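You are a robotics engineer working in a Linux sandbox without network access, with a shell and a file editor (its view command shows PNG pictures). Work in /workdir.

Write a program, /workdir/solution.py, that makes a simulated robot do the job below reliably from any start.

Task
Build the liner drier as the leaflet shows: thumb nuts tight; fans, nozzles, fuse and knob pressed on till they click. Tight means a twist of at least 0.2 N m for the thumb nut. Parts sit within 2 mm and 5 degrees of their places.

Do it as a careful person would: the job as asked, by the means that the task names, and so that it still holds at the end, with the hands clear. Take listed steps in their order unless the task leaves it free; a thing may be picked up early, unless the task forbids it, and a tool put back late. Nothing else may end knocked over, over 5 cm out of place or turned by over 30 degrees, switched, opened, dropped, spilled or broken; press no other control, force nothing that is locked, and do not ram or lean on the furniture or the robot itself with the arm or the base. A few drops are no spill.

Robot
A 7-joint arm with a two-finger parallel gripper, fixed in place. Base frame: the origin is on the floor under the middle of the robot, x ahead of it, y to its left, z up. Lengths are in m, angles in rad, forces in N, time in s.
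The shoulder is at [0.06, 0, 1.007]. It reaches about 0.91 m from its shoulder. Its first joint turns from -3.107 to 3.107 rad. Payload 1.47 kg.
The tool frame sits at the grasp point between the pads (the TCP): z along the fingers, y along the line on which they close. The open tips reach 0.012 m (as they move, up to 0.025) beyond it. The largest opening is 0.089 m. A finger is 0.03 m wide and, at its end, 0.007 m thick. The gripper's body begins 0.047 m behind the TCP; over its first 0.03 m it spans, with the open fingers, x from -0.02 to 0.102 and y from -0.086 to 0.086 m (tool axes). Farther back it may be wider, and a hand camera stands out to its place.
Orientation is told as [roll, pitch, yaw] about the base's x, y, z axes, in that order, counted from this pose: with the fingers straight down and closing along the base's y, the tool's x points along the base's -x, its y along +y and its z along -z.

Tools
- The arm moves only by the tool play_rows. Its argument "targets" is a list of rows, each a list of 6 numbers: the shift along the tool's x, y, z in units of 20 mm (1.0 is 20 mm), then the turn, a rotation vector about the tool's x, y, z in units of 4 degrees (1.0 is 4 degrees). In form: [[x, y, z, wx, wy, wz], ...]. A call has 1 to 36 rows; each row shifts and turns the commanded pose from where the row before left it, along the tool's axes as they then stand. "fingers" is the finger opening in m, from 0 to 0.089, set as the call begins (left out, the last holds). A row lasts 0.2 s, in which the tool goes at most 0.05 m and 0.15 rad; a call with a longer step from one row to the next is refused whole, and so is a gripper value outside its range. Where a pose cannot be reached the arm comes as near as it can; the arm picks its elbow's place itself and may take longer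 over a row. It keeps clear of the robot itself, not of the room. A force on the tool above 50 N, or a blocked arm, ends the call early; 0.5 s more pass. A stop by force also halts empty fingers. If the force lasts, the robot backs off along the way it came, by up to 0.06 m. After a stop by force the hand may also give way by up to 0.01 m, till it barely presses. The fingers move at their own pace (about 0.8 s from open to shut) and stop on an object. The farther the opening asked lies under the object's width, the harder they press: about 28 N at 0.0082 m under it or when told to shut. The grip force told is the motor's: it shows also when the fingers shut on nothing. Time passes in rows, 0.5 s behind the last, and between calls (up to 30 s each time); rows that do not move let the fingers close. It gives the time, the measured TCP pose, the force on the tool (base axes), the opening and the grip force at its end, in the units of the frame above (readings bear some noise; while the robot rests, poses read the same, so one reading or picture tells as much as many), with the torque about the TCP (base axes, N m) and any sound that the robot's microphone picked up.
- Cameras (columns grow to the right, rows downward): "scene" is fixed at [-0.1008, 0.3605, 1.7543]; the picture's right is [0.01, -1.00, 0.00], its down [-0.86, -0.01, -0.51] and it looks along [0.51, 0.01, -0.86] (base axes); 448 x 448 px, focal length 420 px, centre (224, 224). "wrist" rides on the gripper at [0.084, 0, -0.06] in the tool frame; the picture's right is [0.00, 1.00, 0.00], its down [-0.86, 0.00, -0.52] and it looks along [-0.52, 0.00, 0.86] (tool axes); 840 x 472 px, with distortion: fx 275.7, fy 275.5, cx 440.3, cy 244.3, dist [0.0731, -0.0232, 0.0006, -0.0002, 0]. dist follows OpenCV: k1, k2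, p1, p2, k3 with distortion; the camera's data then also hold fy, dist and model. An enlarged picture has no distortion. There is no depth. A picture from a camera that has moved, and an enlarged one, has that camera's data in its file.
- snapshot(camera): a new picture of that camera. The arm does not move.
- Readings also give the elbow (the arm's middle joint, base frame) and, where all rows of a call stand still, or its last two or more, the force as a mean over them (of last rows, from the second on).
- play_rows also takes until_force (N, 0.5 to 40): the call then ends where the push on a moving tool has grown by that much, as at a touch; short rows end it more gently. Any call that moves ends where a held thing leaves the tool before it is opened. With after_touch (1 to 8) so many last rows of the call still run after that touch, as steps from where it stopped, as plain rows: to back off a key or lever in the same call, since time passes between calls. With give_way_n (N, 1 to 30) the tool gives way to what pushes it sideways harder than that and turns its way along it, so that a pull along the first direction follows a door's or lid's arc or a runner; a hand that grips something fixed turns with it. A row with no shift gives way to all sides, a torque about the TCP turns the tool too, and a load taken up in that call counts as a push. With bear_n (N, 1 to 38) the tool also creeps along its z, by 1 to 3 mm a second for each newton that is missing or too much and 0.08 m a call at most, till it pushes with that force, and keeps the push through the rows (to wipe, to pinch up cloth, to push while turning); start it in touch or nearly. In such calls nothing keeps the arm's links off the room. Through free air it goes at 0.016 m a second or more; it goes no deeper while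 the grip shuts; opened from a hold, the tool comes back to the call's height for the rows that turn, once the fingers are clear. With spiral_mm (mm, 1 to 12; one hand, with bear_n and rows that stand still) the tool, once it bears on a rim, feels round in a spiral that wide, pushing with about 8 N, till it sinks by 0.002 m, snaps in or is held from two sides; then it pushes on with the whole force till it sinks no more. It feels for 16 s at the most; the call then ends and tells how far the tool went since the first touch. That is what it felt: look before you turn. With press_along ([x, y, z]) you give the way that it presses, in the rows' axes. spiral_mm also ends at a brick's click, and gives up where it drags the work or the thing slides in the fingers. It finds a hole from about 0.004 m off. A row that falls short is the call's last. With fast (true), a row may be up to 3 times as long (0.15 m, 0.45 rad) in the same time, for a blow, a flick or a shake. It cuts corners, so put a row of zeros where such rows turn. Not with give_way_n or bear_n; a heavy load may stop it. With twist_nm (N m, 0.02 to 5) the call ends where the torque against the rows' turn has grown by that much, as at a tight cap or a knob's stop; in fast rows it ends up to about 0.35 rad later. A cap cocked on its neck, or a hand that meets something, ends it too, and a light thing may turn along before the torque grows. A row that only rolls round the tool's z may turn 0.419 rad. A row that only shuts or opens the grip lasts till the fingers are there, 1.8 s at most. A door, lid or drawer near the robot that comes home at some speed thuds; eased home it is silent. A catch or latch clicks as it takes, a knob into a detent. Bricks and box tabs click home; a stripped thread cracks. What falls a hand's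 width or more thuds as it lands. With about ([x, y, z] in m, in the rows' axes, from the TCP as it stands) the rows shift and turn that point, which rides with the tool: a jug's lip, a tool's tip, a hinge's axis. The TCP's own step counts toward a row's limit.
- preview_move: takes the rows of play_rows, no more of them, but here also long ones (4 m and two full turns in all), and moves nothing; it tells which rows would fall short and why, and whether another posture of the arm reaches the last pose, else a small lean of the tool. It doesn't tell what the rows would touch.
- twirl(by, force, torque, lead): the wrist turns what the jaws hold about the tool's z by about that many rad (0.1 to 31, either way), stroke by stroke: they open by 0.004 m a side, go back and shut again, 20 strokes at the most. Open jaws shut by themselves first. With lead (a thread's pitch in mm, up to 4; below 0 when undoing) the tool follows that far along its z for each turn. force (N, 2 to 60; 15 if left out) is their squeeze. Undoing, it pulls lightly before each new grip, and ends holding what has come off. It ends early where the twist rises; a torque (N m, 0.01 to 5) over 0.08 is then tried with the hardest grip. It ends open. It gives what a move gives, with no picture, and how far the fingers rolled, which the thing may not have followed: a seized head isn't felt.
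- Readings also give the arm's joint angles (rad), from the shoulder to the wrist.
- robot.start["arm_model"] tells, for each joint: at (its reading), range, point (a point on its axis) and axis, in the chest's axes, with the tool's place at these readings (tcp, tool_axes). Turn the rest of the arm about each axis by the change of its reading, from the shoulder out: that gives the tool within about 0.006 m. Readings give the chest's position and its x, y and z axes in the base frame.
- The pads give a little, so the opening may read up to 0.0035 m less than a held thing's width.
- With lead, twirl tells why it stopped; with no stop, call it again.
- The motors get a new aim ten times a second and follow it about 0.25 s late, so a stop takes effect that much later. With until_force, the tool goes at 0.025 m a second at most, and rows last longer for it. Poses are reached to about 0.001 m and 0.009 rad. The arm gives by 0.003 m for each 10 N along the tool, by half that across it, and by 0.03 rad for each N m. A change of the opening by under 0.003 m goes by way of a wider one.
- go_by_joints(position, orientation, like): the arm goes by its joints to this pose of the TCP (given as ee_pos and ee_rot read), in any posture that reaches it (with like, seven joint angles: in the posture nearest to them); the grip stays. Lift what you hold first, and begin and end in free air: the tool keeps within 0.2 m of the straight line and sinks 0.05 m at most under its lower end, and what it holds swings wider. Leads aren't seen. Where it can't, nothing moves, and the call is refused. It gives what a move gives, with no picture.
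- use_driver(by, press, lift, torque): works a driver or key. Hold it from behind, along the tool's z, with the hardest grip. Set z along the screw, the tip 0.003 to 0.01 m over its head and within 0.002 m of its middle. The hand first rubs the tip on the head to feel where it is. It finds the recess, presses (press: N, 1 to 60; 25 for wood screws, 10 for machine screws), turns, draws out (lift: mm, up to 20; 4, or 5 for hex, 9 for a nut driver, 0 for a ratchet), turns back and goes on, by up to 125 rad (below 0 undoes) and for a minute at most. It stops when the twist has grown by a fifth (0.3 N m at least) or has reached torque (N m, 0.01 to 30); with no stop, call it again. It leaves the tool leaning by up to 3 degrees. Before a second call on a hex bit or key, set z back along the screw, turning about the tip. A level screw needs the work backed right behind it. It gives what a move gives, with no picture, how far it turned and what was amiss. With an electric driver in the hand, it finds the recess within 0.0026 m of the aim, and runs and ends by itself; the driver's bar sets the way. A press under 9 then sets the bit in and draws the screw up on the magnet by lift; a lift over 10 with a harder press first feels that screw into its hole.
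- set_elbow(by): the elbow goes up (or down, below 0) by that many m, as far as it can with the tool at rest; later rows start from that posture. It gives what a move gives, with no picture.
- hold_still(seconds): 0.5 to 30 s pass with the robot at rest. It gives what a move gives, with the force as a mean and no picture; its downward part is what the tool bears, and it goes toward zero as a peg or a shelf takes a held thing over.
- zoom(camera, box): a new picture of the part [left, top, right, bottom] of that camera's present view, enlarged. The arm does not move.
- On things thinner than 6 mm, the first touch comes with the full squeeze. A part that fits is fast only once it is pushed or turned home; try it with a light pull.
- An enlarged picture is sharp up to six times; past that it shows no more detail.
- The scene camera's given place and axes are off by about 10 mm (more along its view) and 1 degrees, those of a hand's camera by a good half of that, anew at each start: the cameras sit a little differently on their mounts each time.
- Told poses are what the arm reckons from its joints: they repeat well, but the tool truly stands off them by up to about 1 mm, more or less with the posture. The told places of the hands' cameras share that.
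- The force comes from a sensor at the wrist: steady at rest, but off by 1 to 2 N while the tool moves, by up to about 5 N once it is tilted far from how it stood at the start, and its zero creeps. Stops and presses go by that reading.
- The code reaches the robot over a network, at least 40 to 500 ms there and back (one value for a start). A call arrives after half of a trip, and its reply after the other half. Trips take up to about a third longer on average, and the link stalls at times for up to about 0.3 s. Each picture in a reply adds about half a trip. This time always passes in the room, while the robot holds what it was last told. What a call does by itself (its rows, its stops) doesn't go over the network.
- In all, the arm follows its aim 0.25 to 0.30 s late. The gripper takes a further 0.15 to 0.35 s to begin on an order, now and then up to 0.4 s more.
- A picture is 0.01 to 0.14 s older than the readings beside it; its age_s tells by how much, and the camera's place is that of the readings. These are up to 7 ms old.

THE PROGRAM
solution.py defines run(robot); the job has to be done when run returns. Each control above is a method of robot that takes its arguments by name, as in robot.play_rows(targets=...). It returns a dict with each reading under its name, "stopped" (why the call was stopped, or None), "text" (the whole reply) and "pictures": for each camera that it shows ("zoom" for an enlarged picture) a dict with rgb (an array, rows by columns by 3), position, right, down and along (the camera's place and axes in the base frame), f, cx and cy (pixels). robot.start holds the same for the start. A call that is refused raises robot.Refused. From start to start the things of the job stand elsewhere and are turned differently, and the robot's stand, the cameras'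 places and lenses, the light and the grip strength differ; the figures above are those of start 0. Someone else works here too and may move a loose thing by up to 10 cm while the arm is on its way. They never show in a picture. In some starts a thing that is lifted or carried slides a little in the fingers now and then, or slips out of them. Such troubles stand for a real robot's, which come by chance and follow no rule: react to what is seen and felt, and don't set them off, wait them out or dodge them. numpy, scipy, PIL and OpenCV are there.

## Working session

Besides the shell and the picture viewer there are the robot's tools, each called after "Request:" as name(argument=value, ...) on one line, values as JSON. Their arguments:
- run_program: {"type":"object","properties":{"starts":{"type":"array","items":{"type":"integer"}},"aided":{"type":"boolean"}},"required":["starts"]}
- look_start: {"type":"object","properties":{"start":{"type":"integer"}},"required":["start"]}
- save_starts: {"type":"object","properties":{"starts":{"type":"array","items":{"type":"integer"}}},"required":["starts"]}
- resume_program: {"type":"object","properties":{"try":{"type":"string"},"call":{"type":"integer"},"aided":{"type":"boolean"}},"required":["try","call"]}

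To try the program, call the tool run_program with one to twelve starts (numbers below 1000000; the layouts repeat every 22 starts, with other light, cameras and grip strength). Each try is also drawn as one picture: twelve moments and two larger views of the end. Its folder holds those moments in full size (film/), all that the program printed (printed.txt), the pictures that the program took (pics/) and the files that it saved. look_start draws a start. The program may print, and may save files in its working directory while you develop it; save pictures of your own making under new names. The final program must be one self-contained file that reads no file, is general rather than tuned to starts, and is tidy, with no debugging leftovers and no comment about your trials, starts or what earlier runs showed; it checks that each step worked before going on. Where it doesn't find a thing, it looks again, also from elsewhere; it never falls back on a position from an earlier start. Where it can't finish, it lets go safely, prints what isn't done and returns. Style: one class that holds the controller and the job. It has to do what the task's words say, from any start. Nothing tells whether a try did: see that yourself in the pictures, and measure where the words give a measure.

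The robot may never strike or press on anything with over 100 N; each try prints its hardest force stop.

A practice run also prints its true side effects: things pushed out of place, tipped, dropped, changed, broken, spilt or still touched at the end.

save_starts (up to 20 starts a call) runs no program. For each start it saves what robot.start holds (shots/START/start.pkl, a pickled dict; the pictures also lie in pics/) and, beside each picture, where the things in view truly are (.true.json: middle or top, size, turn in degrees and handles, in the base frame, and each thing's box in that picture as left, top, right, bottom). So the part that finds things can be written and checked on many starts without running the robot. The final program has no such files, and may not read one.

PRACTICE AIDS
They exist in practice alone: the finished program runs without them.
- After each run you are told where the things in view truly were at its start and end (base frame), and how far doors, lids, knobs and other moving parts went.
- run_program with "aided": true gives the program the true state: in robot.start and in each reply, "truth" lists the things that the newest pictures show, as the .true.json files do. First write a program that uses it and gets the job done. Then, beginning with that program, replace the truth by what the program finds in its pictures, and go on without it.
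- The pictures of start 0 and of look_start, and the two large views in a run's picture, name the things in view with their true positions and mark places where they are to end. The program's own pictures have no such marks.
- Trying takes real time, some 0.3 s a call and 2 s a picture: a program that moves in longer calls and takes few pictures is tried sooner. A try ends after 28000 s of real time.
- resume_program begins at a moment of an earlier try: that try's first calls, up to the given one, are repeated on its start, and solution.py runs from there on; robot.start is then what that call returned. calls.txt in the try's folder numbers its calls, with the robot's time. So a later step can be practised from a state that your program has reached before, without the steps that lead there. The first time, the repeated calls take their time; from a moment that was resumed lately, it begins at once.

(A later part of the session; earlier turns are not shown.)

```bash
cd /workdir && cat src/h_job.py
```

```text
# ---------------------------------------------------------------- the job

def step(kind, at, height, entry, finish=None, carrier=None, short=0):
    """One line of the leaflet: the part's seat on the base, how far over it the fit begins (mm), how the part is made
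    fast, the kind of part that it goes onto, and how far over its seat the fingers leave it to slide or be screwed on."""
    return Record(kind=kind, seat=pose(np.r_[at, height] * MM), entry=entry * MM, finish=finish, carrier=carrier, short=short * MM)


STEPS = [*[step(MOTOR, (x, 0), -17.7, 17.7, short=7) for x in WELLS],
         *[step(FAN, (x, 0), 20.3, 12, "click", MOTOR) for x in WELLS],
         *[step(DUCT, (x, 0), 0, 7.8) for x in WELLS],
         step(BAR, (0, 0), 4, 22.2),
         *[step(NUT, (x, 0), 12.8, 13.4, "screw", short=5) for x in STUDS],
         step(KNOB, KNOB_SHAFT, 0.5, 11.6, "click"), step(FUSE, FUSE_HOLE, -16, 16, "click"), step(FILTER, SLOT, -17.7, 17.7),
         *[step(BARREL, (x, 0), 57.5, 8.5, None, DUCT) for x in WELLS],
         *[step(NOZZLE, (x, 0), 85.5, 8.5, "click", BARREL) for x in WELLS]]
SCANS = (np.linspace(-0.43, 0.6, 9), 0.4), (np.linspace(-0.47, 0.68, 12), 0.33)
LEVEL = 0.01, 0.01, 0.001, 0.004, 0.004, 0.1  # how far the base may lie from where it is sought, as fit() takes it
GIVE = np.array([0.15, 0.15, 0.3]) * MM
NUT_TORQUES, NUT_PITCH = (0.3, 0.25), 1.0
NUT_OPENING, NUT_HOLD = 0.035, 0.0047  # the tips take a nut this far over its underside, so that the fingers pass the ducts
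MOVES_PER_STEP = 20


class Builder:
    """The controller and the job. A RuntimeError is a mishap that another attempt may mend; a LookupError ends the job."""

    def __init__(self, robot):
        self.robot, self.fast = robot, False
        self.site = self.maps = self.cast = self.held = self.lost_near = None
        self.loose, self.seated, self.unsure = [], [], []
        self.note(robot.start)
        self.lens = robot.start["pictures"]["wrist"]
        self.mount, self.correction = inv(self.tool) @ make_view(self.lens).told, np.eye(4)

    # -------- moving

    def note(self, reply):
        self.tool = pose(reply["ee_pos"], Rotation.from_euler("xyz", reply["ee_rot"]).as_matrix() @ DOWN)
        self.width, self.force = reply["grip_width"], np.array(reply["wrist_force"])
        self.elbow, self.wrist_angle = reply["elbow"], reply["joint angles"][6]
        self.fast |= any(sound in str(reply.get("heard")) for sound in ("snap", "click"))
        return reply

    def play(self, path, stride=0.04, **options):
        """Goes through the poses in straight lines, in rows no longer than stride. Tells whether a touch ended that."""
        rows, last = [], self.tool
        for target in path:
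            change = np.r_[(target - last)[:3, 3], turn_of(target @ inv(last))]
            count = int(max(norm(change[:3]) / stride, norm(change[3:]) / 0.13) * 0.999) + 1
            for _ in range(count):
                move, last = inv(last) @ nudged(last, change / count), nudged(last, change / count)
                rows.append(np.r_[move[:3, 3] / 0.02, turn_of(move) / rad(4)].tolist())
        for first in range(0, len(rows), 36):
            stopped = self.note(self.robot.play_rows(targets=rows[first:first + 36], **options))["stopped"]
            self.check_hold()
            if stopped and not options.keys() & {"until_force", "bear_n"}:
                self.regain()
                raise RuntimeError(f"the arm was stopped: {stopped}")
            if stopped:
                return True
        return False

    def settle(self, goal):
        """Takes up the joints' play, to stand as exactly as may be at a pose close by."""
        for _ in range(3):
            if norm((goal - self.tool)[:3, 3]) > 0.0004 or norm(turn_of(goal @ inv(self.tool))) > 0.01:
                self.play([goal], 0.005)

    def set_fingers(self, opening):
        self.note(self.robot.play_rows(targets=[[0] * 6], fingers=min(opening, 0.089)))

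    def load_points(self):
        """Points on the hand and on what it holds, in the tool's frame."""
        points = skin(finger_blocks(0.089)[:4] + finger_blocks(0.03)[:2] + hand_blocks(0.089), 0.025)
        return np.vstack([points, carry(inv(self.held.grip), skin_of(self.held.kind.form, 0.008))]) if self.held else points

    def travel(self, goal, opening=None):
        """Takes the tool to a pose, over all that is on the bench. Empty fingers go to the opening on the way."""
        goal, options = within_reach(goal), {} if self.held or opening is None else {"fingers": opening}
        self.play(route(self.maps, self.tool, goal, self.load_points()), **options)
        if posture(self.tool[None]).elbow[0, 2] > self.elbow[2] + 0.012:
            self.note(self.robot.set_elbow(by=0.15))
        if norm((goal - self.tool)[:3, 3]) > 0.01:
            self.regain()
            raise RuntimeError("the arm didn't get where it was sent")

    def check_hold(self):
        if self.held and self.width < 0.5 * self.held.width:
            self.lost_near, self.held = self.held_body()[1][:3, 3], None
            raise RuntimeError("the part has slipped out of the fingers")

    def regain(self):
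        """Lifts the tool gently clear of the bench and takes up the posture that the plans count on."""
        if self.tool[2, 3] < 1.0:
            self.play([within_reach(shifted(self.tool, Z * (1.02 - self.tool[2, 3])))], 0.01, until_force=20)
        terms = arm_terms(self.tool)
        home = tool_from([terms[0], 0.42, 1.08, 0, 0, np.clip(terms[5], -1.5, 1.5)])
        try:
            self.note(self.robot.go_by_joints(position=home[:3, 3].tolist(), like=np.array(elbow_up_joints(home)).tolist(),
                                              orientation=Rotation.from_matrix(home[:3, :3] @ DOWN).as_euler("xyz").tolist()))
        except self.robot.Refused:
            self.note(self.robot.set_elbow(by=0.3))

    # -------- taking pictures

    def look(self, points):
        """An enlarged picture from the hand camera that takes in the points."""
        lens, local = self.lens, carry(inv(self.tool @ self.mount @ self.correction), points)
        flat = np.clip(local[:, :2] / np.maximum(local[:, 2:], 0.01), -1.5, 1.5)
        square = np.sum(flat ** 2, axis=1, keepdims=True)
        pixels = flat * (1 + lens["dist"][0] * square + lens["dist"][1] * square ** 2) * lens["f"] + [lens["cx"], lens["cy"]]
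        size = np.array(lens["rgb"].shape[1::-1])
        low, high = np.clip(pixels.min(axis=0), 0, size), np.clip(pixels.max(axis=0), 0, size)
        half = size / 2 * max(np.max((high - low) / size), 1 / 6)
        middle = np.clip((low + high) / 2, half, size - half)
        box = np.rint(np.r_[middle - half, middle + half]).astype(int).tolist()
        view = make_view(self.robot.zoom(camera="wrist", box=box)["pictures"]["zoom"], [(shape(*finger_blocks(self.width)), self.tool)])
        view.camera, view.cast = view.told @ self.correction, self.cast
        return view

    def look_at(self, bodies, margin):
        points = np.vstack([carry(place, skin_of(form, 0.008)) for form, place in bodies])
        return self.look(np.vstack([points + axis * margin for axis in (X, -X, Y, -Y)]))

    def look_around(self, point, radius):
        return self.look(point + heading(np.arange(12) * np.pi / 6) * radius)

    def viewpoints(self, target, distance, slants):
        """Tool poses that the arm can take and that show the target from this far, and their lines of sight."""
        axes = np.array([tool_from([bearing(target), 1, 0, x, -y, roll])[:3, :3] for y in (-0.3, 0, 0.2, 0.4, 0.6, 0.8)
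                         for x in (-0.3, 0, 0.3) for roll in np.linspace(-2.4, 2.4, 17)] * len(slants))
        slants = np.repeat(slants, len(axes) // len(slants))
        sights = axes[:, :, 2] * np.cos(slants)[:, None] - axes[:, :, 0] * np.sin(slants)[:, None]
        tools = np.array([pose(target - distance * sight - frame @ self.mount[:3, 3], frame) for sight, frame in zip(sights, axes)])
        arm = posture(tools)
        good = (arm.spare > 0.015) & (arm.span > 0.27) & (np.abs(arm.roll) < ROLL_LIMIT) & (arm.twist < 0.9) & (arm.bend > 0.3)
        good &= (norm(tools[:, :2, 3] - SHOULDER[:2], axis=1) > 0.24) & (headroom(self.maps.wide, self.maps.bench, tools, self.load_points()) > 0.03)
        return tools[good], sights[good]

    def effort(self, tools):
        return 0.5 * Rotation.from_matrix(self.tool[:3, :3].T @ tools[:, :3, :3]).magnitude() + angle_between(tools[:, :3, 2], -Z)

    def circle_over(self, target, distance, count):
        """Takes the camera to so many places from which it sees the target, each from another side, and yields at each."""
        (tools, sights), used = self.viewpoints(target, distance, (0.15, 0.35)), []
        for _ in range(count if len(tools) else 0):
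            cost = 0.3 * self.effort(tools) + 2 * np.abs(angle_between(sights, -Z) - 0.3 * bool(used))
            choice = (cost + sum(3 * np.maximum(0.45 - angle_between(sights, sight), 0) for sight in used)).argmin()
            used.append(sights[choice])
            self.travel(tools[choice], 0.089)
            yield

    def scan(self, stations, distance):
        """Views from above of the bench's whole length."""
        views, bench = [], self.maps.bench
        for station in stations[::-1] if carry(inv(bench), self.tool[:3, 3])[0] > 0 else stations:
            tools, sights = self.viewpoints(carry(bench, X * station), distance, (0.1, 0.22))
            if len(tools):
                cost = 2 * angle_between(sights, -Z) - 3 * np.abs(tools[:, :3, 1] @ bench[:3, 1]) + 0.3 * self.effort(tools)
                self.travel(tools[cost.argmin()], 0.089)
                views.append(self.look(carry(bench, X * station + np.array([X * 0.15, -X * 0.15, Y * 0.27, -Y * 0.27]))))
        return views

    def views_of_work(self, count):
        """Views from so many sides of the base and what is built on it."""
        bodies = self.built(self.site.base) + [(SLAB, self.site.base)]
        return [self.look_at(bodies, 0.02) for _ in self.circle_over(self.site.base[:3, 3], 0.3, count)]

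    # -------- keeping track of things

    def calibrate(self, base, scan):
        """Finds out how the camera sits on the hand, from views of the base with the hand turned four ways."""
        views, self.correction = [], np.eye(4)
        for roll, lean, slant in ((2.2, 0, 0.4), (0.8, 0.45, 0.45), (-0.8, 0, 0.4), (-2.2, 0.3, 0.4)):
            tools, _ = self.viewpoints(base[:3, 3], 0.25, (slant,))
            if len(tools):
                terms = np.array([arm_terms(tool) for tool in tools])
                self.travel(tools[(np.abs(terms[:, 5] - roll) + 2 * norm(terms[:, 3:5] - [0, -lean], axis=1)).argmin()])
                views.append(self.look(carry(base, np.array([[x, y, 0] for x in (-0.125, 0.125) for y in (-0.06, 0.06)]))))
        result = camera_error(views + showing(scan, base, 2), base)
        self.correction = result.error
        for view in scan:
            view.camera = view.told @ self.correction
        return result

    def survey(self):
        """Finds the bench, the base and the parts."""
        bench = find_bench(make_view(self.robot.start["pictures"]["scene"]))
        if bench is None:
            self.regain()
            bench = find_bench(make_view(self.robot.snapshot(camera="scene")["pictures"]["scene"]))
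        if bench is None:
            raise LookupError("the bench with the parts isn't to be seen")
        back = np.arange(MAP_SIZE[1], dtype=np.float32) * CELL + MAP_CORNER[1]
        self.maps = Record(bench=bench, wide=np.tile(np.clip(BENCH_TOP + (back - 0.17) * 2.5, 0.86, 1.1), (MAP_SIZE[0], 1)))
        self.regain()
        for stations, distance in SCANS:
            self.correction = np.eye(4)
            views = self.scan(stations, distance)
            self.cast = np.median([cast_of(view.rgb) for view in views], axis=0)
            for view in views:
                view.cast = self.cast
            base = find_base(views, bench)
            result = base and self.calibrate(base.pose, views)
            if result and result.views >= 3:
                self.site = survey_site(views, bench)
                stand_base(self.site, result.base)
                self.review(views)
                return self.search()
        raise LookupError("the drier's base isn't to be found")

    def bodies(self, apart_from=None):
        """The loose and the seated parts as (shape, pose)."""
        return [(part.kind.form, part.pose) for part in self.loose if part is not apart_from] + self.built(self.site.base)

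    def built(self, base, apart_from=None):
        return [(job.kind.form, base @ job.seat) for job in self.seated if job is not apart_from]

    def remap(self):
        stand_base(self.site, self.site.base)
        self.maps = obstacles(self.site, self.bodies())

    def missing(self):
        known = [part.kind for part in self.loose + self.seated + [self.held] if part]
        return {kind.name: kind.count - sum(other is kind for other in known) for kind in KINDS}

    def all_found(self):
        return not any(count for name, count in self.missing().items() if name != RING.name)

    def review(self, views, around=None):
        """Strikes off the loose parts that the views show to be gone, and looks in them for all that are missing."""
        site = self.site
        for part in list(self.loose):
            form, screens = part.kind.form, self.bodies(part) + [(SLAB, site.base), *site.tall]
            clear = [view for view in views if inside(view, project(view, carry(part.pose, skin_of(form, 0.008)))[0]).all()
                     and len(visible_edges(form, part.pose, view, screens)) > 0.4 * len(form.edges)]
            if clear and max(fit(form, part.pose, [view], (1.5, 0.8, 0.5), (0.002,) * 3 + (0.1,) * 3, screens).share for view in clear) < 0.27:
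                self.forget(part)
        area = [(-0.5, 0.75), (-0.22, 0.3)] if around is None else [(middle - 0.22, middle + 0.22) for middle in carry(inv(site.bench), around)[:2]]
        if any(self.missing().values()):
            self.loose += find_parts(site, views, self.missing(), self.bodies(), shifted(site.bench, Z * 0.004), *area)
        if not self.all_found() and len(views) > 1:
            self.loose += find_parts(site, views, {**self.missing(), RING.name: 0}, self.bodies(), site.base, (-0.15, 0.15), (-0.085, 0.085))
        self.remap()

    def forget(self, part):
        self.loose = [other for other in self.loose if other is not part]
        self.lost_near = part.pose[:3, 3]

    def seek_astray(self, views, level, rows):
        for kind in KINDS:
            part = kind is not RING and self.missing()[kind.name] and views and find_astray(self.site, kind, views, self.bodies(), level, rows)
            if part:
                self.loose.append(part)
                self.remap()

    def search(self):
        """Looks for the missing parts: from three sides where one was last seen, then on the base, then all over the bench."""
< truncated lines 260-375 >
...y did.
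        Gives the close view if they do."""
        self.travel(tool @ pose(-Z * 0.11), opening)
        self.review([self.look_around(part.pose[:3, 3], 0.14)], part.pose[:3, 3])
        view = self.lost_near is None and self.look_at([(part.kind.form, part.pose)], 0.012)
        return view and self.locate(part, [view]) and view

    def shove(self, job):
        """Pushes a part with the shut finger tips to where it can be gripped."""
        for part in self.loose:
            plan = part.kind is job.kind and best_shove(self.site, obstacles(self.site, self.bodies(part)), part.kind, part.pose)
            if plan:
                break
        else:
            raise LookupError(f"the {job.kind.name} can't be reached")
        if self.approach(part, plan.start, 0):
            self.play([shifted(plan.start, Z * 0.03)], 0.025)
            if self.play([plan.start], 0.003, until_force=4):
                self.play([shifted(self.tool, Z * 0.002)])
            self.play([shifted(self.tool, (plan.end - plan.start)[:3, 3])], 0.004, until_force=8)
            self.forget(part)
            self.play([shifted(self.tool, Z * 0.003 - plan.way * 0.005), shifted(self.tool, Z * HOVER - plan.way * 0.005)], 0.015)

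    def pick(self, plan):
        """Takes the part up as planned, unless what it sees on the way calls for another plan."""
        part, variant = plan.part, inv(plan.part.pose) @ plan.start

        def grasp():
            """The planned grip on the part as it now shows. If it has to be, it is raised or drawn in a little, or not turned along."""
            tool, planned = part.pose @ variant @ plan.grip, plan.start @ plan.grip
            frames = [tool[:3, :3], planned[:3, :3]][:1 + (norm(turn_of(tool @ inv(planned))) < rad(6))]
            tools = np.array([pose(tool[:3, 3] + Z * up - heading(bearing(tool[:3, 3])) * back, axes)
                              for axes in frames for back in (0, 0.0015, 0.003) for up in (0, 0.001, 0.002)])
            return next(iter(tools[np.isfinite(strain(plan.maps, pose(Z * 0.0005) @ tools, plan.width, plan.opening))]), None)

        view = self.approach(part, plan.start @ plan.grip, plan.opening)
        if not view or grasp() is None:
            return
        self.play([grasp() @ pose(-Z * HOVER)], 0.025)
        tool = grasp() if self.locate(part, [view, self.look_at([(part.kind.form, part.pose)], 0.012)]) else None
        if tool is None:
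            return
        touched = self.play([tool @ pose(-Z * 0.004)], 0.005, until_force=5) or self.play([tool], 0.001, until_force=5)
        self.forget(part)
        if not touched or norm((tool - self.tool)[:3, 3]) < 0.002:
            self.set_fingers(0)
        if abs(self.width - plan.width + 0.001) > (0.008 if plan.loose else 0.0035):
            self.set_fingers(plan.opening)
            self.withdraw()
            raise RuntimeError("the fingers didn't close on the part")
        offset = inv(part.pose @ variant @ plan.grip) @ self.tool
        offset[1, 3] = 0
        self.held = Record(kind=part.kind, grip=plan.grip @ offset, width=plan.width, exact=not plan.loose, known=False, tries=0)
        self.maps, self.lost_near = plan.maps, None
        self.play([shifted(self.tool, Z * 0.01), shifted(self.tool, Z * HOVER)], 0.015)
        self.measure_grip()

    def choose_goal(self, job, seat_too):
        """The best goal for the part as it is now held, and whether that is its seat."""
        held, seat = self.held, self.site.base @ shifted(job.seat, Z * job.short)
        for goals, _ in islice(stages(self.site, self.maps, held.kind, self.held_body()[1], seat), 0 if seat_too else 1, None):
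            for lift in (0.001,) if goals.final else (0.001, 0.005):
                costs, ends = best_goals(self.maps, Record(**{**vars(goals), "poses": pose(Z * lift) @ goals.poses}), held.grip[None], held.width)
                if np.isfinite(costs[0]):
                    return shifted(ends[0], -Z * 0.001), goals.final
        spot = next(iter(free_spots(self.site, self.maps, 1)), self.tool[:3, 3])
        place = turn(Z * (bearing(spot) - bearing(self.tool[:3, 3]))) @ self.held_body()[1][:3, :3]
        return rested(self.site, held.kind.form, pose(spot - place @ held.kind.form.middle, place)), False

    def unload(self, idle):
        """Backs off till the arm no longer presses."""
        for _ in range(2):
            push = (self.force - idle) @ self.tool[:3, :3]
            if norm(push) > 2.5:
                self.play([self.tool @ pose(push * GIVE)])

    def let_go(self):
        opening, self.held = max(self.width, self.held.width) + 2 * FINGER_GAP, None
        for _ in range(3):
            if self.width < min(opening, 0.089) - 0.003:
                self.set_fingers(opening)

    def withdraw(self):
        self.play([self.tool @ pose(-Z * 0.01), self.tool @ pose(-Z * HOVER)], 0.015)

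    def put_down(self, goal):
        """Sets the held part down on the bench."""
        held = self.held
        self.travel(shifted(goal, Z * (0.03 if held.known else 0.06)) @ held.grip)
        self.measure_grip()
        tool, idle = goal @ held.grip, self.force
        if norm(turn_of(tool @ inv(self.tool))) > 0.3:
            raise RuntimeError("the part has swung in the fingers")
        if not self.play([shifted(tool, Z * 0.004)], 0.004, until_force=4):
            self.play([shifted(tool, -Z * 0.001)], 0.001, until_force=3)
        self.unload(idle)
        self.loose.append(Record(kind=held.kind, pose=rested(self.site, held.kind.form, squared(held.kind, self.held_body()[1]))))
        self.let_go()
        self.remap()
        self.withdraw()

    # -------- building parts in

    def line_up(self, job, local):
        """Looks at the held part and at its goal on the base, and gives the goal's pose as it shows from here."""
        form, base = self.held.kind.form, self.site.base
        views = [self.look_at([(SLAB, base)], 0.005), self.look_at([self.held_body(), (form, shifted(base @ local, Z * (job.entry - job.short)))], 0.008)]
        self.measure_grip(views[1])
        base = self.measure_base(views, self.held_body())
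        goal = base @ local
        for other in self.seated:
            if other.kind is job.carrier and norm((other.seat - local)[:2, 3]) < 0.01:
                seen = fit(other.kind.form, base @ other.seat, views, (1, 0.5, 0.25), (0.001, 0.001, 1e-4, 0.003, 0.003, 0.01), [self.held_body(), (SLAB, base)])
                goal = shifted(goal, (seen.pose[:3, 3] - goal[:3, 3]) * [1, 1, 0])
        return goal

    def press(self, force, **options):
        """Bears straight down with this force."""
        self.play([self.tool] * 8, bear_n=force, press_along=(-self.tool[2, :3]).tolist(), **options)

    def insert(self, job, goal):
        """Brings the held part into its fit, and presses it if it is to click. Tells whether it is in far enough to be let go."""
        held, local, entry = self.held, inv(self.site.base) @ goal, job.entry - job.short
        clear = max(entry + 0.02, 0.012 - headroom(self.maps.near, self.site.bench, goal[None], skin_of(held.kind.form, 0.004))[0])
        held.tries, self.fast = held.tries + 1, False
        self.travel(shifted(goal, Z * clear) @ held.grip)
        goal = self.line_up(job, local)
        tool = goal @ held.grip
        cost = strain(self.maps, shifted(tool, Z * 0.002)[None], held.width, round(held.width + 2 * FINGER_GAP, 3))[0]
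        if not held.known or np.isinf(cost) or norm(turn_of(tool @ inv(self.tool))) > 0.1:
            return False

        def gap():
            return (self.held_body()[1] - goal)[2, 3]

        self.play([shifted(tool, Z * clear)])
        idle = self.force
        if not self.play([shifted(tool, Z * (entry + 0.002))], 0.004, until_force=4):
            self.settle(shifted(tool, Z * (entry + 0.002)))
            self.play([shifted(tool, -Z * (0 if job.kind is MOTOR else 0.006 if job.kind is NUT else 0.003))], 0.001, until_force=4)
        if abs(gap() - entry) < 0.004:
            self.press(8, spiral_mm=3)
        if abs(gap()) > 0.003 and not self.fast:
            self.measure_grip()
        if job.finish == "click" and (self.fast or gap() < entry - 0.003):
            for force in (8, 12, 16):
                self.press(force, give_way_n=2)
                if self.fast:
                    break
            else:
                self.measure_grip()
        self.unload(idle)
        upside_down = job.kind is NUT and gap() < -0.003  # it looks the same either way up, but then its thread doesn't catch
        if not upside_down and (self.fast or gap() < (entry - 0.003 if job.finish == "click" else max(0.003, entry - 0.008))):
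            return True
        self.play([shifted(self.tool, Z * (max(entry - gap(), 0) + 0.005))], 0.005)
        if upside_down:
            held.grip = turned_over(NUT) @ held.grip
        return False

    def come_over(self, point, opening):
        """Takes the upright hand to where its finger tips stand a little over the point. Gives the pose that has them at it."""
        terms = arm_terms(pose(point + Z * tip_reach(opening), DOWN))
        tools = np.array([tool_from([*terms[:3], 0, 0, roll]) for roll in np.linspace(-2.4, 2.4, 17)])
        tool = tools[(np.minimum(strain(self.maps, tools, opening, opening), 9) + 0.1 * self.effort(tools)).argmin()]
        self.travel(shifted(tool, Z * 0.03), opening)
        return tool

    def screw(self, torque):
        """Turns the nut between the fingers till it is tight, then lifts the hand and turns the wrist back from its end."""
        for _ in range(5):
            stopped = self.note(self.robot.twirl(by=30, force=15, torque=torque, lead=NUT_PITCH))["stopped"]
            if stopped:
                break
        self.fast = "torque asked for" in str(stopped)
        if self.width < NUT_OPENING - 0.003:
            self.set_fingers(NUT_OPENING)
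        self.withdraw()
        self.play([self.tool @ pose(axes=turn(Z * (np.clip(self.wrist_angle, -2, 2) - self.wrist_angle)))])

    def make_fast(self, job, place):
        """For a part that sits in its fit but isn't fast: screws it on once more, or presses it home with the shut finger tips."""
        if job.finish == "screw":
            self.play([self.come_over(place[:3, 3] + Z * NUT_HOLD, NUT_OPENING)], 0.004, until_force=4)
            self.screw(NUT_TORQUES[1])
        else:
            tool, idle = self.come_over(place[:3, 3] + Z * job.kind.form.high[2], 0), self.force
            self.play([shifted(tool, -Z * 0.003)], 0.002, until_force=4)
            for force in (12, 20, 28):
                if not self.fast:
                    self.press(force)
            self.unload(idle)
            self.withdraw()

    def finish(self, job):
        """Deals with a part that has left the fingers at its seat, and tells whether the step is done.
        A part that isn't home and can't be made fast counts as loose again."""
        for chance in (True, True, False):
            seen = self.check_seat(job)
            sure = self.fast or not job.finish
            if seen.home and not sure and job.kind is NUT and not chance:
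                seen.pose = seen.pose @ turned_over(NUT)
            elif seen.home and (sure or not chance) or self.fast and job.finish == "click":
                self.seated.append(job)
                self.unsure += [] if sure else [job.kind.name]
                self.lost_near = None
                self.remap()
                return True
            if not (chance and job.finish and seen.entered):
                break
            self.make_fast(job, seen.pose)
        if seen.share > 0.4:
            self.loose.append(seen)
            self.lost_near = None
        self.remap()
        return False

    def attempt(self, job):
        """One move toward getting a step done. Tells whether it is done."""
        if not self.held:
            at_seat = self.lost_near is not None and norm((self.lost_near - carry(self.site.base, job.seat[:3, 3]))[:2]) < 0.015
            if at_seat and self.missing()[job.kind.name] and self.finish(job):
                return True
            if self.lost_near is not None:
                self.search()
            if not any(part.kind is job.kind for part in self.loose):
                raise LookupError(f"no {job.kind.name} is to be found")
            self.fast, plan = False, self.plan(job)
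            if plan:
                self.pick(plan)
            else:
                self.shove(job)
        if not self.held:
            return False
        goal, final = self.choose_goal(job, self.held.known and self.held.tries < 3)
        if not final:
            self.put_down(goal)
        if not final or not self.insert(job, goal):
            return False
        self.lost_near = self.held_body()[1][:3, 3]
        self.let_go()
        if job.finish == "screw":
            self.settle(pose(self.lost_near + Z * (NUT_HOLD + tip_reach(NUT_OPENING)), swing(self.tool[:3, 2], -Z) @ self.tool[:3, :3]))
            self.screw(NUT_TORQUES[0])
        else:
            self.withdraw()
        return self.finish(job)

    def do(self, job):
        for _ in range(MOVES_PER_STEP):
            try:
                if self.attempt(job):
                    return
            except (RuntimeError, self.robot.Refused) as mishap:
                print(f"{job.kind.name}: {mishap}")
        raise LookupError(f"the {job.kind.name} wouldn't go into its place")

    def out_of_place(self):
        """The steps whose parts can be seen and no longer sit in their places."""
        views = self.views_of_work(2)
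        doubtful = [job for job in self.seated if job.kind not in (MOTOR, FAN) and not self.inspect(job, views, [job.seat]).home]
        return [job for job in doubtful if not self.check_seat(job).home]

    def stand_clear(self, job):
        """Sets down what is still in the fingers, and lifts the hand away from the work."""
        for _ in range(3):
            try:
                if self.held:
                    self.put_down(self.choose_goal(job, False)[0])
                return self.regain()
            except (RuntimeError, self.robot.Refused) as mishap:
                print(f"standing clear: {mishap}")

    def build(self):
        job, amiss = None, []
        try:
            self.survey()
            for job in STEPS:
                self.do(job)
            amiss = self.out_of_place()
        except (LookupError, RuntimeError, self.robot.Refused) as trouble:
            print(f"Stopped: {trouble}.")
        self.stand_clear(job)
        undone = [job.kind.name for job in amiss + STEPS[len(self.seated):]]
        print(f"Not in place: {', '.join(undone)}." if undone else "All parts of the liner drier are in place.")
        if self.unsure:
            print(f"In place, but not heard to click: {', '.join(self.unsure)}.")


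def run(robot):
    Builder(robot).build()
```

```bash
cd /workdir && sed -n 255,380p src/h_job.py
```

```text
                self.loose.append(part)
                self.remap()

    def search(self):
        """Looks for the missing parts: from three sides where one was last seen, then on the base, then all over the bench."""
        if self.lost_near is not None and not self.all_found():
            views, around = [], np.r_[self.lost_near[:2], BENCH_TOP]
            for _ in self.circle_over(around, 0.33, 3):
                views.append(self.look_around(around, 0.17))
                if len(views) > 1:
                    self.review(views, around)
                if self.all_found():
                    break
            self.seek_astray(views, pose(around - Z * 0.008, self.site.bench[:3, :3]), (-0.12, -0.04, 0.04, 0.12))
            if not self.all_found():
                self.seek_astray(self.views_of_work(3), self.site.base, (-0.04, 0.04))
        for stations, distance in SCANS:
            if not self.all_found():
                self.review(self.scan(stations, distance))
        self.lost_near = None

    def locate(self, part, views):
        """Measures a loose part again, and forgets it if it isn't there. Tells whether it lies about as it was thought to."""
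        form, middle, screens = part.kind.form, pose(part.kind.form.middle), self.bodies(part) + [(SLAB, self.site.base)]
        leans = tilts([15, 30], 30) if part.kind.round else [turn(part.pose[:3, 0] * angle) for angle in rad([-25, -12, 12, 25])]
        guesses = [rested(self.site, form, nudged(part.pose @ middle, np.r_[0, 0, 0, turn_of(lean)]) @ inv(middle)) for lean in leans]
        seen = best_fit(self.site, part.kind, [part.pose] + guesses * (len(views) == 1), views, screens, 3)
        if seen.share < 0.3 or distance(part.kind, seen.pose, part.pose) > 0.002:
            near = fit(form, part.pose, views, (1, 0.5, 0.3), (0.001,) * 3 + (0.03,) * 3, screens)
            seen = near if near.share > max(seen.share, 0.45) else seen
        if part.kind.round:
            seen.pose[:3, :3] = swing(part.pose[:3, 2], seen.pose[:3, 2]) @ part.pose[:3, :3]
        same = seen.share > 0.3 and distance(part.kind, seen.pose, part.pose) < 0.006
        if seen.share > 0.3:
            part.pose = seen.pose
        else:
            self.forget(part)
        if not same:
            self.remap()
        return same

    def held_body(self):
        return self.held.kind.form, self.tool @ inv(self.held.grip)

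    def measure_grip(self, view=None):
        """Measures how the held part sits in the fingers, in which it may have slid or swung."""
        held, form, place = self.held, self.held.kind.form, inv(self.held.grip)
        view = view or self.look_at([self.held_body()], 0.012)
        screens = [(screen, inv(self.tool) @ at) for screen, at in view.screens + [(SLAB, self.site.base)] + self.built(self.site.base)]
        view = Record(**{**vars(view), "camera": inv(self.tool) @ view.camera, "screens": screens})
        pads, down = Z * (tip_reach(held.width) - 0.006), -self.tool[2, :3] * [1, 0, 1]
        guesses = [pose(pads + down * slide) @ pose(axes=turn(Y * angle)) @ pose(-pads) @ place
                   for slide in (0, 0.004, 0.008, 0.012, -0.004) for angle in rad([0, -12, 12, -25, 25])]
        hold = np.array([0.001, 0.0005, 0.001, 0.02, 0.03, 0.02]) * (1 if held.exact else 8)
        rough = sorted((fit(form, guess, [view], (2, 1), 2 * hold) for guess in guesses), key=lambda result: -result.share)
        same, *others = [fit(form, guess, [view], (1, 0.5, 0.25, 0.15), hold) for guess in [place] + [result.pose for result in rough[:3]]]
        best = max(others, key=lambda result: result.share)
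        seen = best if best.share > 1.15 * same.share else same
        held.grip, held.known = inv(seen.pose), held.exact or seen.share > 0.36
        return seen

    def measure_base(self, views, body):
        """The base's pose as the views show it past this body. If it has been moved, the maps follow."""
        seen = fit(BASE, self.site.base, views, (2, 1, 0.5, 0.25), LEVEL, self.bodies() + [body])
        if seen.share < 0.3:
            self.refind_base()
            raise RuntimeError("the base wasn't where it was thought to be")
        if norm(carry(seen.pose, SLAB.edges[:, :3]) - carry(self.site.base, SLAB.edges[:, :3]), axis=1).max() > 0.003:
            self.site.base = seen.pose
            self.remap()
        return seen.pose

    def refind_base(self):
        middle = self.site.base[:3, 3]
        views = [self.look_around(middle, 0.25) for _ in self.circle_over(middle, 0.38, 3)]
        fits = [fit(BASE, place, views, (6, 3, 1.5, 0.8, 0.5), LEVEL, self.built(place))
                for place in [self.site.base] + base_guesses(views, self.site.bench)]
        seen = max(fits, key=lambda result: result.share)
        if seen.share > 0.3:
            self.site.base = seen.pose
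            self.remap()

    def inspect(self, job, views, guesses):
        """The step's part as the views show it near its seat, with whether it has entered its fit and whether it is home."""
        base = self.measure_base(views, (job.kind.form, self.site.base @ job.seat))
        screens, hold = self.built(base, job) + [(SLAB, base)], (0.001, 0.001, 0.005, 0.05, 0.05, 0.05)
        fits = [fit(job.kind.form, base @ guess, views, (3, 1.5, 0.8, 0.4, 0.2), hold, screens) for guess in guesses]
        seen = max(fits, key=lambda result: result.share * (1.15 if result is fits[0] else 1))
        error, share = inv(base @ job.seat) @ seen.pose, seen.share * colour_match(job.kind, seen.pose, views, screens)
        lean, aside, height = angle_between(error[:3, 2], Z), norm(error[:2, 3]), error[2, 3]
        return Record(kind=job.kind, pose=seen.pose, share=share, home=share > 0.35 and max(aside, height, -0.6 * height) < 0.0025 and lean < rad(5),
                      entered=share > 0.35 and aside < 0.003 and height < job.entry - 0.002 and lean < rad(9))

    def check_seat(self, job):
        """Looks whether the step's part sits in its place: from where the hand is, and then from two more sides."""
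        def pictures():
            return [self.look_at([(SLAB, self.site.base)], 0.005), self.look_at([(job.kind.form, self.site.base @ job.seat)], 0.015)]

        seen = self.inspect(job, pictures(), [job.seat])
        if not seen.home:
            views = [view for _ in self.circle_over(carry(self.site.base, job.seat[:3, 3]), 0.25, 2) for view in pictures()]
            guesses = [shifted(job.seat, Z * job.entry * share) @ pose(axes=lean) for share in (0, 0.5, 1) for lean in tilts([0, 12], 18)]
            seen = self.inspect(job, views, guesses)
        return seen

    # -------- handling loose parts

    def plan(self, job):
        """The part to take for this step and the way to move it, or None if none can be gripped where it lies."""
        parts = [part for part in self.loose if part.kind is job.kind]
        maps = [obstacles(self.site, self.bodies(part)) for part in parts]
        seat = self.site.base @ shifted(job.seat, Z * job.short)
        for choices in zip_longest(*[stages(self.site, others, job.kind, part.pose, seat) for part, others in zip(parts, maps)]):
            plans = [(best_transfer(others, job.kind, part.pose, *choice), part, others) for part, others, choice in zip(parts, maps, choices) if choice]
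            plans = [Record(**vars(plan), part=part, maps=others) for plan, part, others in plans if plan]
            if plans:
                return min(plans, key=lambda plan: plan.cost)
        return None

    def approach(self, part, tool, opening):
        """Goes to a pose short of the tool's, and looks whether the part and those round it lie as they did.
        Gives the close view if they do."""
        self.travel(tool @ pose(-Z * 0.11), opening)
        self.review([self.look_around(part.pose[:3, 3], 0.14)], part.pose[:3, 3])
        view = self.lost_near is None and self.look_at([(part.kind.form, part.pose)], 0.012)
        return view and self.locate(part, [view]) and view
```

```bash
cd /workdir && cat src/g_plan.py
```

```text
# ---------------------------------------------------------------- planning grips and paths

def band(width, low, high, half_length=0.0, frame=np.eye(4)):
    """Two faces (mm) that the fingers may close on along the frame's y; on a round part they are mere lines."""
    xs = ticks(-half_length, half_length, 3)
    face = np.array([(x, width / 2, z) for x in xs for z in np.arange(low + 0.25, high, 0.5)])
    across = np.arange(0, max(half_length - 5, 16), 3 if half_length < 20 else 8)
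    tips = np.array([(x, 0, z) for x in np.r_[-across[:0:-1], across] for z in np.arange(low - 1.5, high + 6, 1 if high - low < 13 else 3)])
    return Record(width=width * MM, faces=carry(frame, np.array([face, face * [1, -1, 1]]) * MM), tips=carry(frame, tips * MM),
                  axes=frame[:3, :3], share=0.5 / min(len(xs), 4), enough=min(high - low, 18))


BANDS = {"motor": [band(28, 0, 37)], "fan": [band(42, 0, 11)], "duct": [band(54, 24, 66)], "clamp bar": [band(21.7, 0, 8.65, 71)],
         "thumb nut": [band(26, 0, 12)], "knob": [band(26, 0, 12)], "fuse": [band(18, 16, 29)],
         "heater barrel": [band(54, 9, 36)], "nozzle": [band(54, 9, 24)],
         "filter": [band(12, 18, 42, 35), band(70, 12, 42, 4.5, pose(axes=turn(Z * np.pi / 2))), band(42, 0, 12, 35, inv(FILTER_FLAT))]}
FINGER_GAP, HOVER, CAMERA = 0.0045, 0.05, np.array([0.084, 0, -0.06])


@lru_cache(maxsize=None)
def hand_points(width, opening):
    """Points on the finger tips, on the rest of the fingers and on the hand, as they shut from opening to width."""
    opened = finger_blocks(opening)
    return skin(opened[:2] + finger_blocks(width)[:2], 0.006), skin(opened[2:], 0.008), skin(hand_blocks(opening), 0.014)


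def grips(kind, faces, axes):
    """The sound ways to close on a band with the tool's axes so: tool poses in the part's frame, their costs and
    the opening that they need."""
    across, along, depth = np.moveaxis((faces.faces - faces.tips[:, None, None]) @ axes * [1, 1, -1] / MM, -1, 0)
    touch = np.clip(depth / 3, 0, 1) * np.clip((15 - np.abs(across)) / 3, 0, 1) * (depth < 32) + 1e-9
    extent = touch.sum(axis=2).min(axis=1) * faces.share
    aside, middle = (np.average(value, axis=2, weights=touch).mean(axis=1) for value in (across, along))
    origins = faces.tips + np.outer(middle * MM, axes[:, 1]) - axes[:, 2] * tip_reach(faces.width)
    costs = 2 * (1 - np.minimum(extent / faces.enough, 1)) ** 2 + 0.3 * (aside / 15) ** 2
    costs += 0.3 * (1 - np.minimum((depth * touch).max(axis=(1, 2)) / 26, 1)) + (0 if kind.round else 20 * np.abs(faces.tips[:, 0]))
    origins, costs = origins[extent > 3], costs[extent > 3]
    points = (skin_of(kind.form, 0.005) - origins[:, None]) @ axes
    between = (np.abs(points[..., 0]) < 0.018) & (points[..., 2] < tip_reach(faces.width) + 0.002)
    needed = 2 * (np.abs(points[..., 1]) * between).max(axis=1)
    opening = round(max(np.median(needed) if len(needed) else 0, faces.width) + 2 * FINGER_GAP, 3)
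    sound = (needed < opening - FINGER_GAP) & (opening < 0.089)
    for solid in hand_blocks(faces.width):
        sound &= ~np.all((points > solid.low - 0.007) & (points < solid.high + 0.007), axis=2).any(axis=1)
    return np.array([pose(origin, axes) for origin in origins[sound]]), costs[sound], opening


def turned_over(kind):
    return pose(Z * kind.form.high[2], OUTWARD)


def alike(kind, place, either_way=True):
    """All the poses in which the part would lie just the same, or those that leave the same side up."""
    if kind.round:
        place = place @ pose(axes=turn(Z * np.arctan2(place[2, 1], place[2, 0])))
    spins = [pose(axes=turn(Z * angle)) for angle in rad(np.arange(0, 360, 10 if kind.round else 180))]
    flips = [np.eye(4), turned_over(kind)][:1 + (kind.two_sided and either_way and kind is not NUT)]
    return np.array([place @ flip @ spin for flip in flips for spin in spins])


def obstacles(site, bodies, ground=None):
    """The height map of the site (or this one) with these bodies on it, bare and widened by four margins."""
    heights = raised(site.fixed if ground is None else ground, site.bench, bodies)
    snug, near = widened(heights, 0.002), widened(heights, 0.006)
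    roomy = widened(near, 0.008)
    return Record(bench=site.bench, bare=heights, snug=snug, near=near, roomy=roomy, wide=widened(widened(roomy, 0.016), 0.016))


def lean_cost(fingers):
    lean = angle_between(fingers, -Z)
    return np.where(lean < rad(66), 0.5 * lean + lean ** 2, np.inf)


def arm_strain(maps, tools):
    """How awkward each of the tool poses is for the arm; infinite where it can't be taken."""
    arm = posture(tools)
    links = np.stack([arm.elbow + (arm.wrist - arm.elbow) * share for share in (0, 0.3, 0.6, 0.8, 1)], axis=1)
    able = (links[..., 2] - maps.wide[cells_of(maps.bench, links)]).min(axis=1) > 0.06
    able &= (arm.spare > 0.004) & (arm.span > 0.25) & (np.abs(arm.roll) < ROLL_LIMIT) & (arm.twist < 1.3) & (arm.bend > 0.15)
    able &= norm(tools[:, :2, 3] - SHOULDER[:2], axis=1) > 0.2
    cost = 0.02 * arm.roll ** 2 + 0.3 * arm.twist ** 2 + np.maximum(0.5 - arm.bend, 0) + 15 * np.maximum(0.03 - arm.spare, 0)
    return np.where(able, cost, np.inf)


def strain(maps, tools, width, opening):
    """How hard it is to bring the hand to each of the tool poses and take it away again; infinite where it can't be done."""
    tips, fingers, hand = hand_points(width, opening)
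    sight = ticks(CAMERA - Z * HOVER, Z * 0.015, 0.008)[:-3]

    def over(heights, points, least, penalty=np.inf, back=0.0):
        return lambda stack: np.where(headroom(heights, maps.bench, stack, points - Z * back) > least, 0, penalty)

    cost = np.zeros(len(tools))
    for test in (over(maps.snug, tips, 0.0013), lambda stack: arm_strain(maps, stack), over(maps.near, hand, 0.005),
                 over(maps.snug, fingers, 0.003), over(maps.snug, tips, 0.0013, back=0.02), over(maps.near, hand, 0.005, back=HOVER),
                 lambda stack: 0.3 * (arm_strain(maps, pose(Z * HOVER) @ stack) + arm_strain(maps, stack @ pose(-Z * HOVER))),
                 over(maps.near, tips, 0.0013, 0.3), over(maps.near, fingers, 0.003, 0.3), over(maps.roomy, hand, 0.012, 0.4),
                 over(maps.bare, sight, 0, 0.4)):
        left = np.isfinite(cost)
        if left.any():
            cost[left] += test(tools[left])
    return cost


def goal_costs(goals, fingers):
    """What each goal costs by itself and by the lean of the fingers, which are given in the part's frame."""
    fingers = goals.poses[:, :3, :3] @ fingers
    lean = angle_between(fingers, -Z)
    return goals.costs + lean_cost(fingers) + np.where(lean <= goals.steepest, 2 * lean * goals.final, np.inf)


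def best_goals(maps, goals, poses, width):
    """The cost and pose of the best goal for each of these grips, which all have the same axes."""
    costs = goal_costs(goals, poses[0, :3, 2])
    order = np.argsort(costs)[:max(min(np.isfinite(costs).sum(), 150), 1)]
    tools = (goals.poses[order, None] @ poses).reshape(-1, 4, 4)
    table = costs[order, None] + strain(maps, tools, width, round(width + 2 * FINGER_GAP, 3)).reshape(len(order), -1)
    return table.min(axis=0), goals.poses[order[table.argmin(axis=0)]]


def best_transfer(maps, kind, place, goals, loose):
    """The cheapest way to take a part from its place to one of the goals, or None. A loose grip may close on the
    part askew, and leaves it lying less exactly."""
    starts, options, best = alike(kind, place), [], Record(cost=np.inf)
    skews = product((0, -12, 12, -24, 24), (0,) if kind.round else (0, -15, 15, -30, 30)) if loose else [(0, 0)]
    for faces, (tip, twist), pitch in product(BANDS[kind.name], skews, rad(np.arange(-180, 180, 10 if loose else 5))):
        axes = faces.axes @ turn(Z * rad(twist)) @ turn(X * rad(tip)) @ turn(Y * pitch) @ OUTWARD
        start_costs = lean_cost(starts[:, :3, :3] @ axes[:, 2]) + (abs(tip) + abs(twist)) / 20
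        options.append((start_costs, goal_costs(goals, axes[:, 2]).min(), faces, axes))
    for start_costs, least, faces, axes in sorted(options, key=lambda option: option[0].min() + option[1]):
        able = start_costs + least < best.cost
        poses, costs, opening = grips(kind, faces, axes) if able.any() else ([], None, None)
        if len(poses):
            picks = strain(maps, (starts[able, None] @ poses).reshape(-1, 4, 4), faces.width, opening).reshape(able.sum(), -1)
            picks += start_costs[able, None] + costs
            order = np.argsort(picks.min(axis=0))
            for batch in np.array_split(order, len(order) // 12 + 1):
                if picks[:, batch[0]].min() + least < best.cost:
                    totals, ends = best_goals(maps, goals, poses[batch], faces.width)
                    totals += picks[:, batch].min(axis=0)
                    i = totals.argmin()
                    if totals[i] < best.cost:
                        best = Record(cost=totals[i], grip=poses[batch[i]], width=faces.width, opening=opening, goal=ends[i],
                                      start=starts[able][picks[:, batch[i]].argmin()], final=goals.final, loose=loose)
    return best if np.isfinite(best.cost) else None


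def free_spots(site, maps, count):
    """Points on level stretches of the bench with room round them, well within the arm's reach."""
    x, y = np.meshgrid(*[corner + np.arange(size) * CELL for corner, size in zip(MAP_CORNER, MAP_SIZE)], indexing="ij")
    points = carry(site.bench, np.dstack([x, y, site.bare_floor - site.bench[2, 3]]))
    level = widened(site.bare_floor, 0.036) + widened(-site.bare_floor, 0.036) < 0.001
    room = ndimage.distance_transform_edt((maps.bare < site.bare_floor + 0.002) & (site.bare_floor > BENCH_TOP - 0.01)) * CELL
    radius = norm(points[..., :2] - SHOULDER[:2], axis=-1)
    score = np.where(level & (y < 0.15) & (room > 0.04), np.minimum(room, 0.11), -1) - 0.4 * np.maximum(np.abs(radius - 0.5) - 0.1, 0)
    spots = []
    while len(spots) < count and score.max() > 0:
        spots.append(points[np.unravel_index(score.argmax(), score.shape)])
        score[norm(points - spots[-1], axis=-1) < 0.08] = -1
    return spots


def spot_goals(site, maps, kind, spots, attitudes):
    """Goals at these spots, for a part that is put down in one of the attitudes at any yaw. A part on its side is
    best left with its axis across the arm's line, and one that is to stand is best not let go aslant."""
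    poses, costs = [pose(Z * 9)], [np.inf]
    for attitude in attitudes:
        points = (skin_of(kind.form, 0.008) - kind.form.middle) @ attitude.T
        lying = abs(attitude[2, 2]) < 0.7
        for spot, yaw in product(spots, rad(np.arange(0, 360, 15))):
            spin, outward = turn(Z * (yaw + bearing(spot))), heading(bearing(spot))
            if np.all(maps.near[cells_of(site.bench, points @ spin.T + spot)] < spot[2] + 0.001):
                axes = spin @ attitude
                poses.append(pose(spot - Z * points[:, 2].min() - axes @ kind.form.middle, axes))
                costs.append(2 * (axes[:, 2] @ outward) ** 2 if lying else 3 * norm(axes[:2, 2]))
    return Record(poses=np.array(poses), costs=np.array(costs), steepest=np.pi, final=False)


def stages(site, maps, kind, place, seat):
    """The sets of goals for a part, the best first, each with whether a loose grip will do: its seat; upright at a
    free spot; the same, though let go aslant; on its side across the arm's line; and, for one that is upside down,
    tipped so far that it settles on its side, or as it lies now."""
    yield Record(poses=alike(kind, seat, False), costs=0.0, steepest=rad(4 if kind is NUT else 22), final=True), False
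    spots = free_spots(site, maps, 3)
    yield spot_goals(site, maps, kind, spots, [np.eye(3)]), False
    slants = [turn(axis * rad(angle)) for axis in (X, Y) for angle in (-30, -15, 15, 30) if kind.form.high[2] < 0.02]
    yield spot_goals(site, maps, kind, spots, [np.eye(3)] + slants), True
    spins = [turn(Z * spin) for spin in rad(np.arange(0, 360, 10 if kind.round else 180))]
    if kind is not BAR:
        yield spot_goals(site, maps, kind, spots, [squared(kind, pose(axes=turn(X * np.pi / 2) @ spin))[:3, :3] for spin in spins]), True
    if place[2, 2] < -0.7:
        yield spot_goals(site, maps, kind, spots, [turn(X * rad(103)) @ spin for spin in spins]), True
        yield spot_goals(site, maps, kind, spots, [OUTWARD]), True


def shoves(site, maps, kind, place):
    """The straight pushes that the part has room for: where each meets it, its way and length, and where it should leave the part."""
    points = skin_of(kind.form, 0.003)
    cloud, centre = carry(place, points), carry(place, kind.form.middle)
    ground, spread = max(site.bare_floor[cells_of(site.bench, cloud)].max(), cloud[:, 2].min()), np.var(cloud[:, :2], axis=0).sum()
    for way, offset in product(heading(rad(np.arange(0, 360, 20))), (0, -0.03, 0.03, -0.055, 0.055)):
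        along, aside = (cloud - centre) @ way, (cloud - centre) @ np.cross(Z, way) - offset
        left, right = (along[np.abs(aside - side) < 0.002].min(initial=1) for side in (-0.004, 0.004))
        if max(left, right) == 1 or abs(left - right) > 0.006:
            continue
        contact, moved = centre + way * (left + right) / 2 + np.cross(Z, way) * offset, place
        contact[2] = cloud[norm((cloud - contact)[:, :2], axis=1) < 0.006, 2].max()
        for count in range(1, 21):
            middle = carry(moved, kind.form.middle)
            lever = np.cross(Z, contact + way * 0.005 * (count - 1) - middle)
            shift = np.linalg.solve(np.eye(3) + np.outer(lever, lever) / spread, way * 0.005)
            moved = pose(middle + shift, turn(Z * (lever @ shift) / spread)) @ pose(-middle) @ moved
            under = maps.bare[cells_of(site.bench, carry(moved, points))]
            if under.max() > ground + 0.002 or under.min() < BENCH_TOP - 0.01:
                break
            if count in (3, 5, 8, 13, 20):
                end = squared(kind, moved)
                drop = carry(end, points)[:, 2].min() - site.bare_floor[cells_of(site.bench, middle)]
                yield Record(contact=contact, way=way, length=0.005 * count, end=shifted(end, -Z * drop))


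def best_shove(site, maps, kind, place):
    """For a part that can't be gripped where it lies: the two ends of a push with shut fingers that should mend that, or None."""
    plain = [(faces.width, grips(kind, faces, faces.axes @ turn(Y * pitch) @ OUTWARD)) for faces in BANDS[kind.name]
             for pitch in rad([0, -12, 12, 180])]
    plain = [(width, poses[np.argsort(costs)[::3]], opening) for width, (poses, costs, opening) in plain if len(poses)]

    def hardship(shove):
        starts = alike(kind, shove.end)[::3 if kind.round else 1]
        costs = np.concatenate([strain(maps, tools, width, opening) + lean_cost(tools[:, :3, 2]) for width, poses, opening in plain
                                for tools in [(starts[:, None] @ poses).reshape(-1, 4, 4)]])
        return min(costs.min(), 4) - 0.3 * np.log1p(np.isfinite(costs).sum()) + 3 * norm((shove.end[:3, 3] - SHOULDER)[:2])

    crowded, tips = obstacles(site, [(kind.form, place)], maps.bare), hand_points(0, 0)[0]
    for shove in sorted(shoves(site, maps, kind, place), key=hardship):
        options = []
        for lean, roll, back in product(rad(np.arange(0, 46, 7.5)), rad(np.arange(-150, 151, 15)), (0.006, 0.014)):
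            axes = tool_from([bearing(shove.contact), 1, 0, 0, -lean, roll])[:3, :3]
            toes = tips @ axes.T
            toes = toes[toes[:, 2] < toes[:, 2].min() + 0.003]
            toe = toes[toes @ shove.way > (toes @ shove.way).max() - 0.003].mean(axis=0) * [1, 1, 0] + Z * toes[:, 2].min()
            options.append([pose(shove.contact - toe + shove.way * length, axes) for length in np.linspace(-back, shove.length, 6)])
        options = np.array(options)
        depth = headroom(maps.snug, site.bench, options.reshape(-1, 4, 4), tips).reshape(len(options), -1).min(axis=1) - 0.002
        options[..., 2, 3] -= np.minimum(depth, 0.012)[:, None]
        options = options[depth > 0.0035]
        if len(options):
            costs = strain(maps, options.reshape(-1, 4, 4), 0, 0).reshape(len(options), -1).max(axis=1)
            costs += strain(crowded, options[:, 0], 0, 0) + lean_cost(options[:, 0, :3, 2])
            if np.isfinite(costs.min()):
                return Record(start=options[costs.argmin(), 0], end=options[costs.argmin(), -1], way=shove.way, result=shove.end)
    return None


def route(maps, start, goal, points):
    """Tool poses that lead from one pose to another, with the points that the tool carries well over everything."""
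    first, change = arm_terms(start), arm_terms(goal) - arm_terms(start)
    change[0] = wrap(change[0])
    length = norm([change[0] * max(first[1], first[1] + change[1]), change[1], change[2]])
    terms = first + np.outer(ticks(0, 1, 1 / (1 + max(length / 0.04, (abs(change[0] + change[5]) + norm(change[3:5])) / 0.12))), change)
    heights = np.maximum(maps.wide, BENCH_TOP + 0.075)
    for _ in range(3):
        path = np.array([within_reach(tool_from(row)) for row in terms])
        needed = ndimage.maximum_filter1d(terms[:, 2] + 0.02 - headroom(heights, maps.bench, path, points), 3)
        needed = np.maximum(needed, terms[:, 2])
        terms[:, 2] = np.minimum(np.maximum.accumulate(needed), np.maximum.accumulate(needed[::-1])[::-1])
    path = [within_reach(tool_from(row)) for row in terms]
    return [path[0], *path, path[-1], goal]
```

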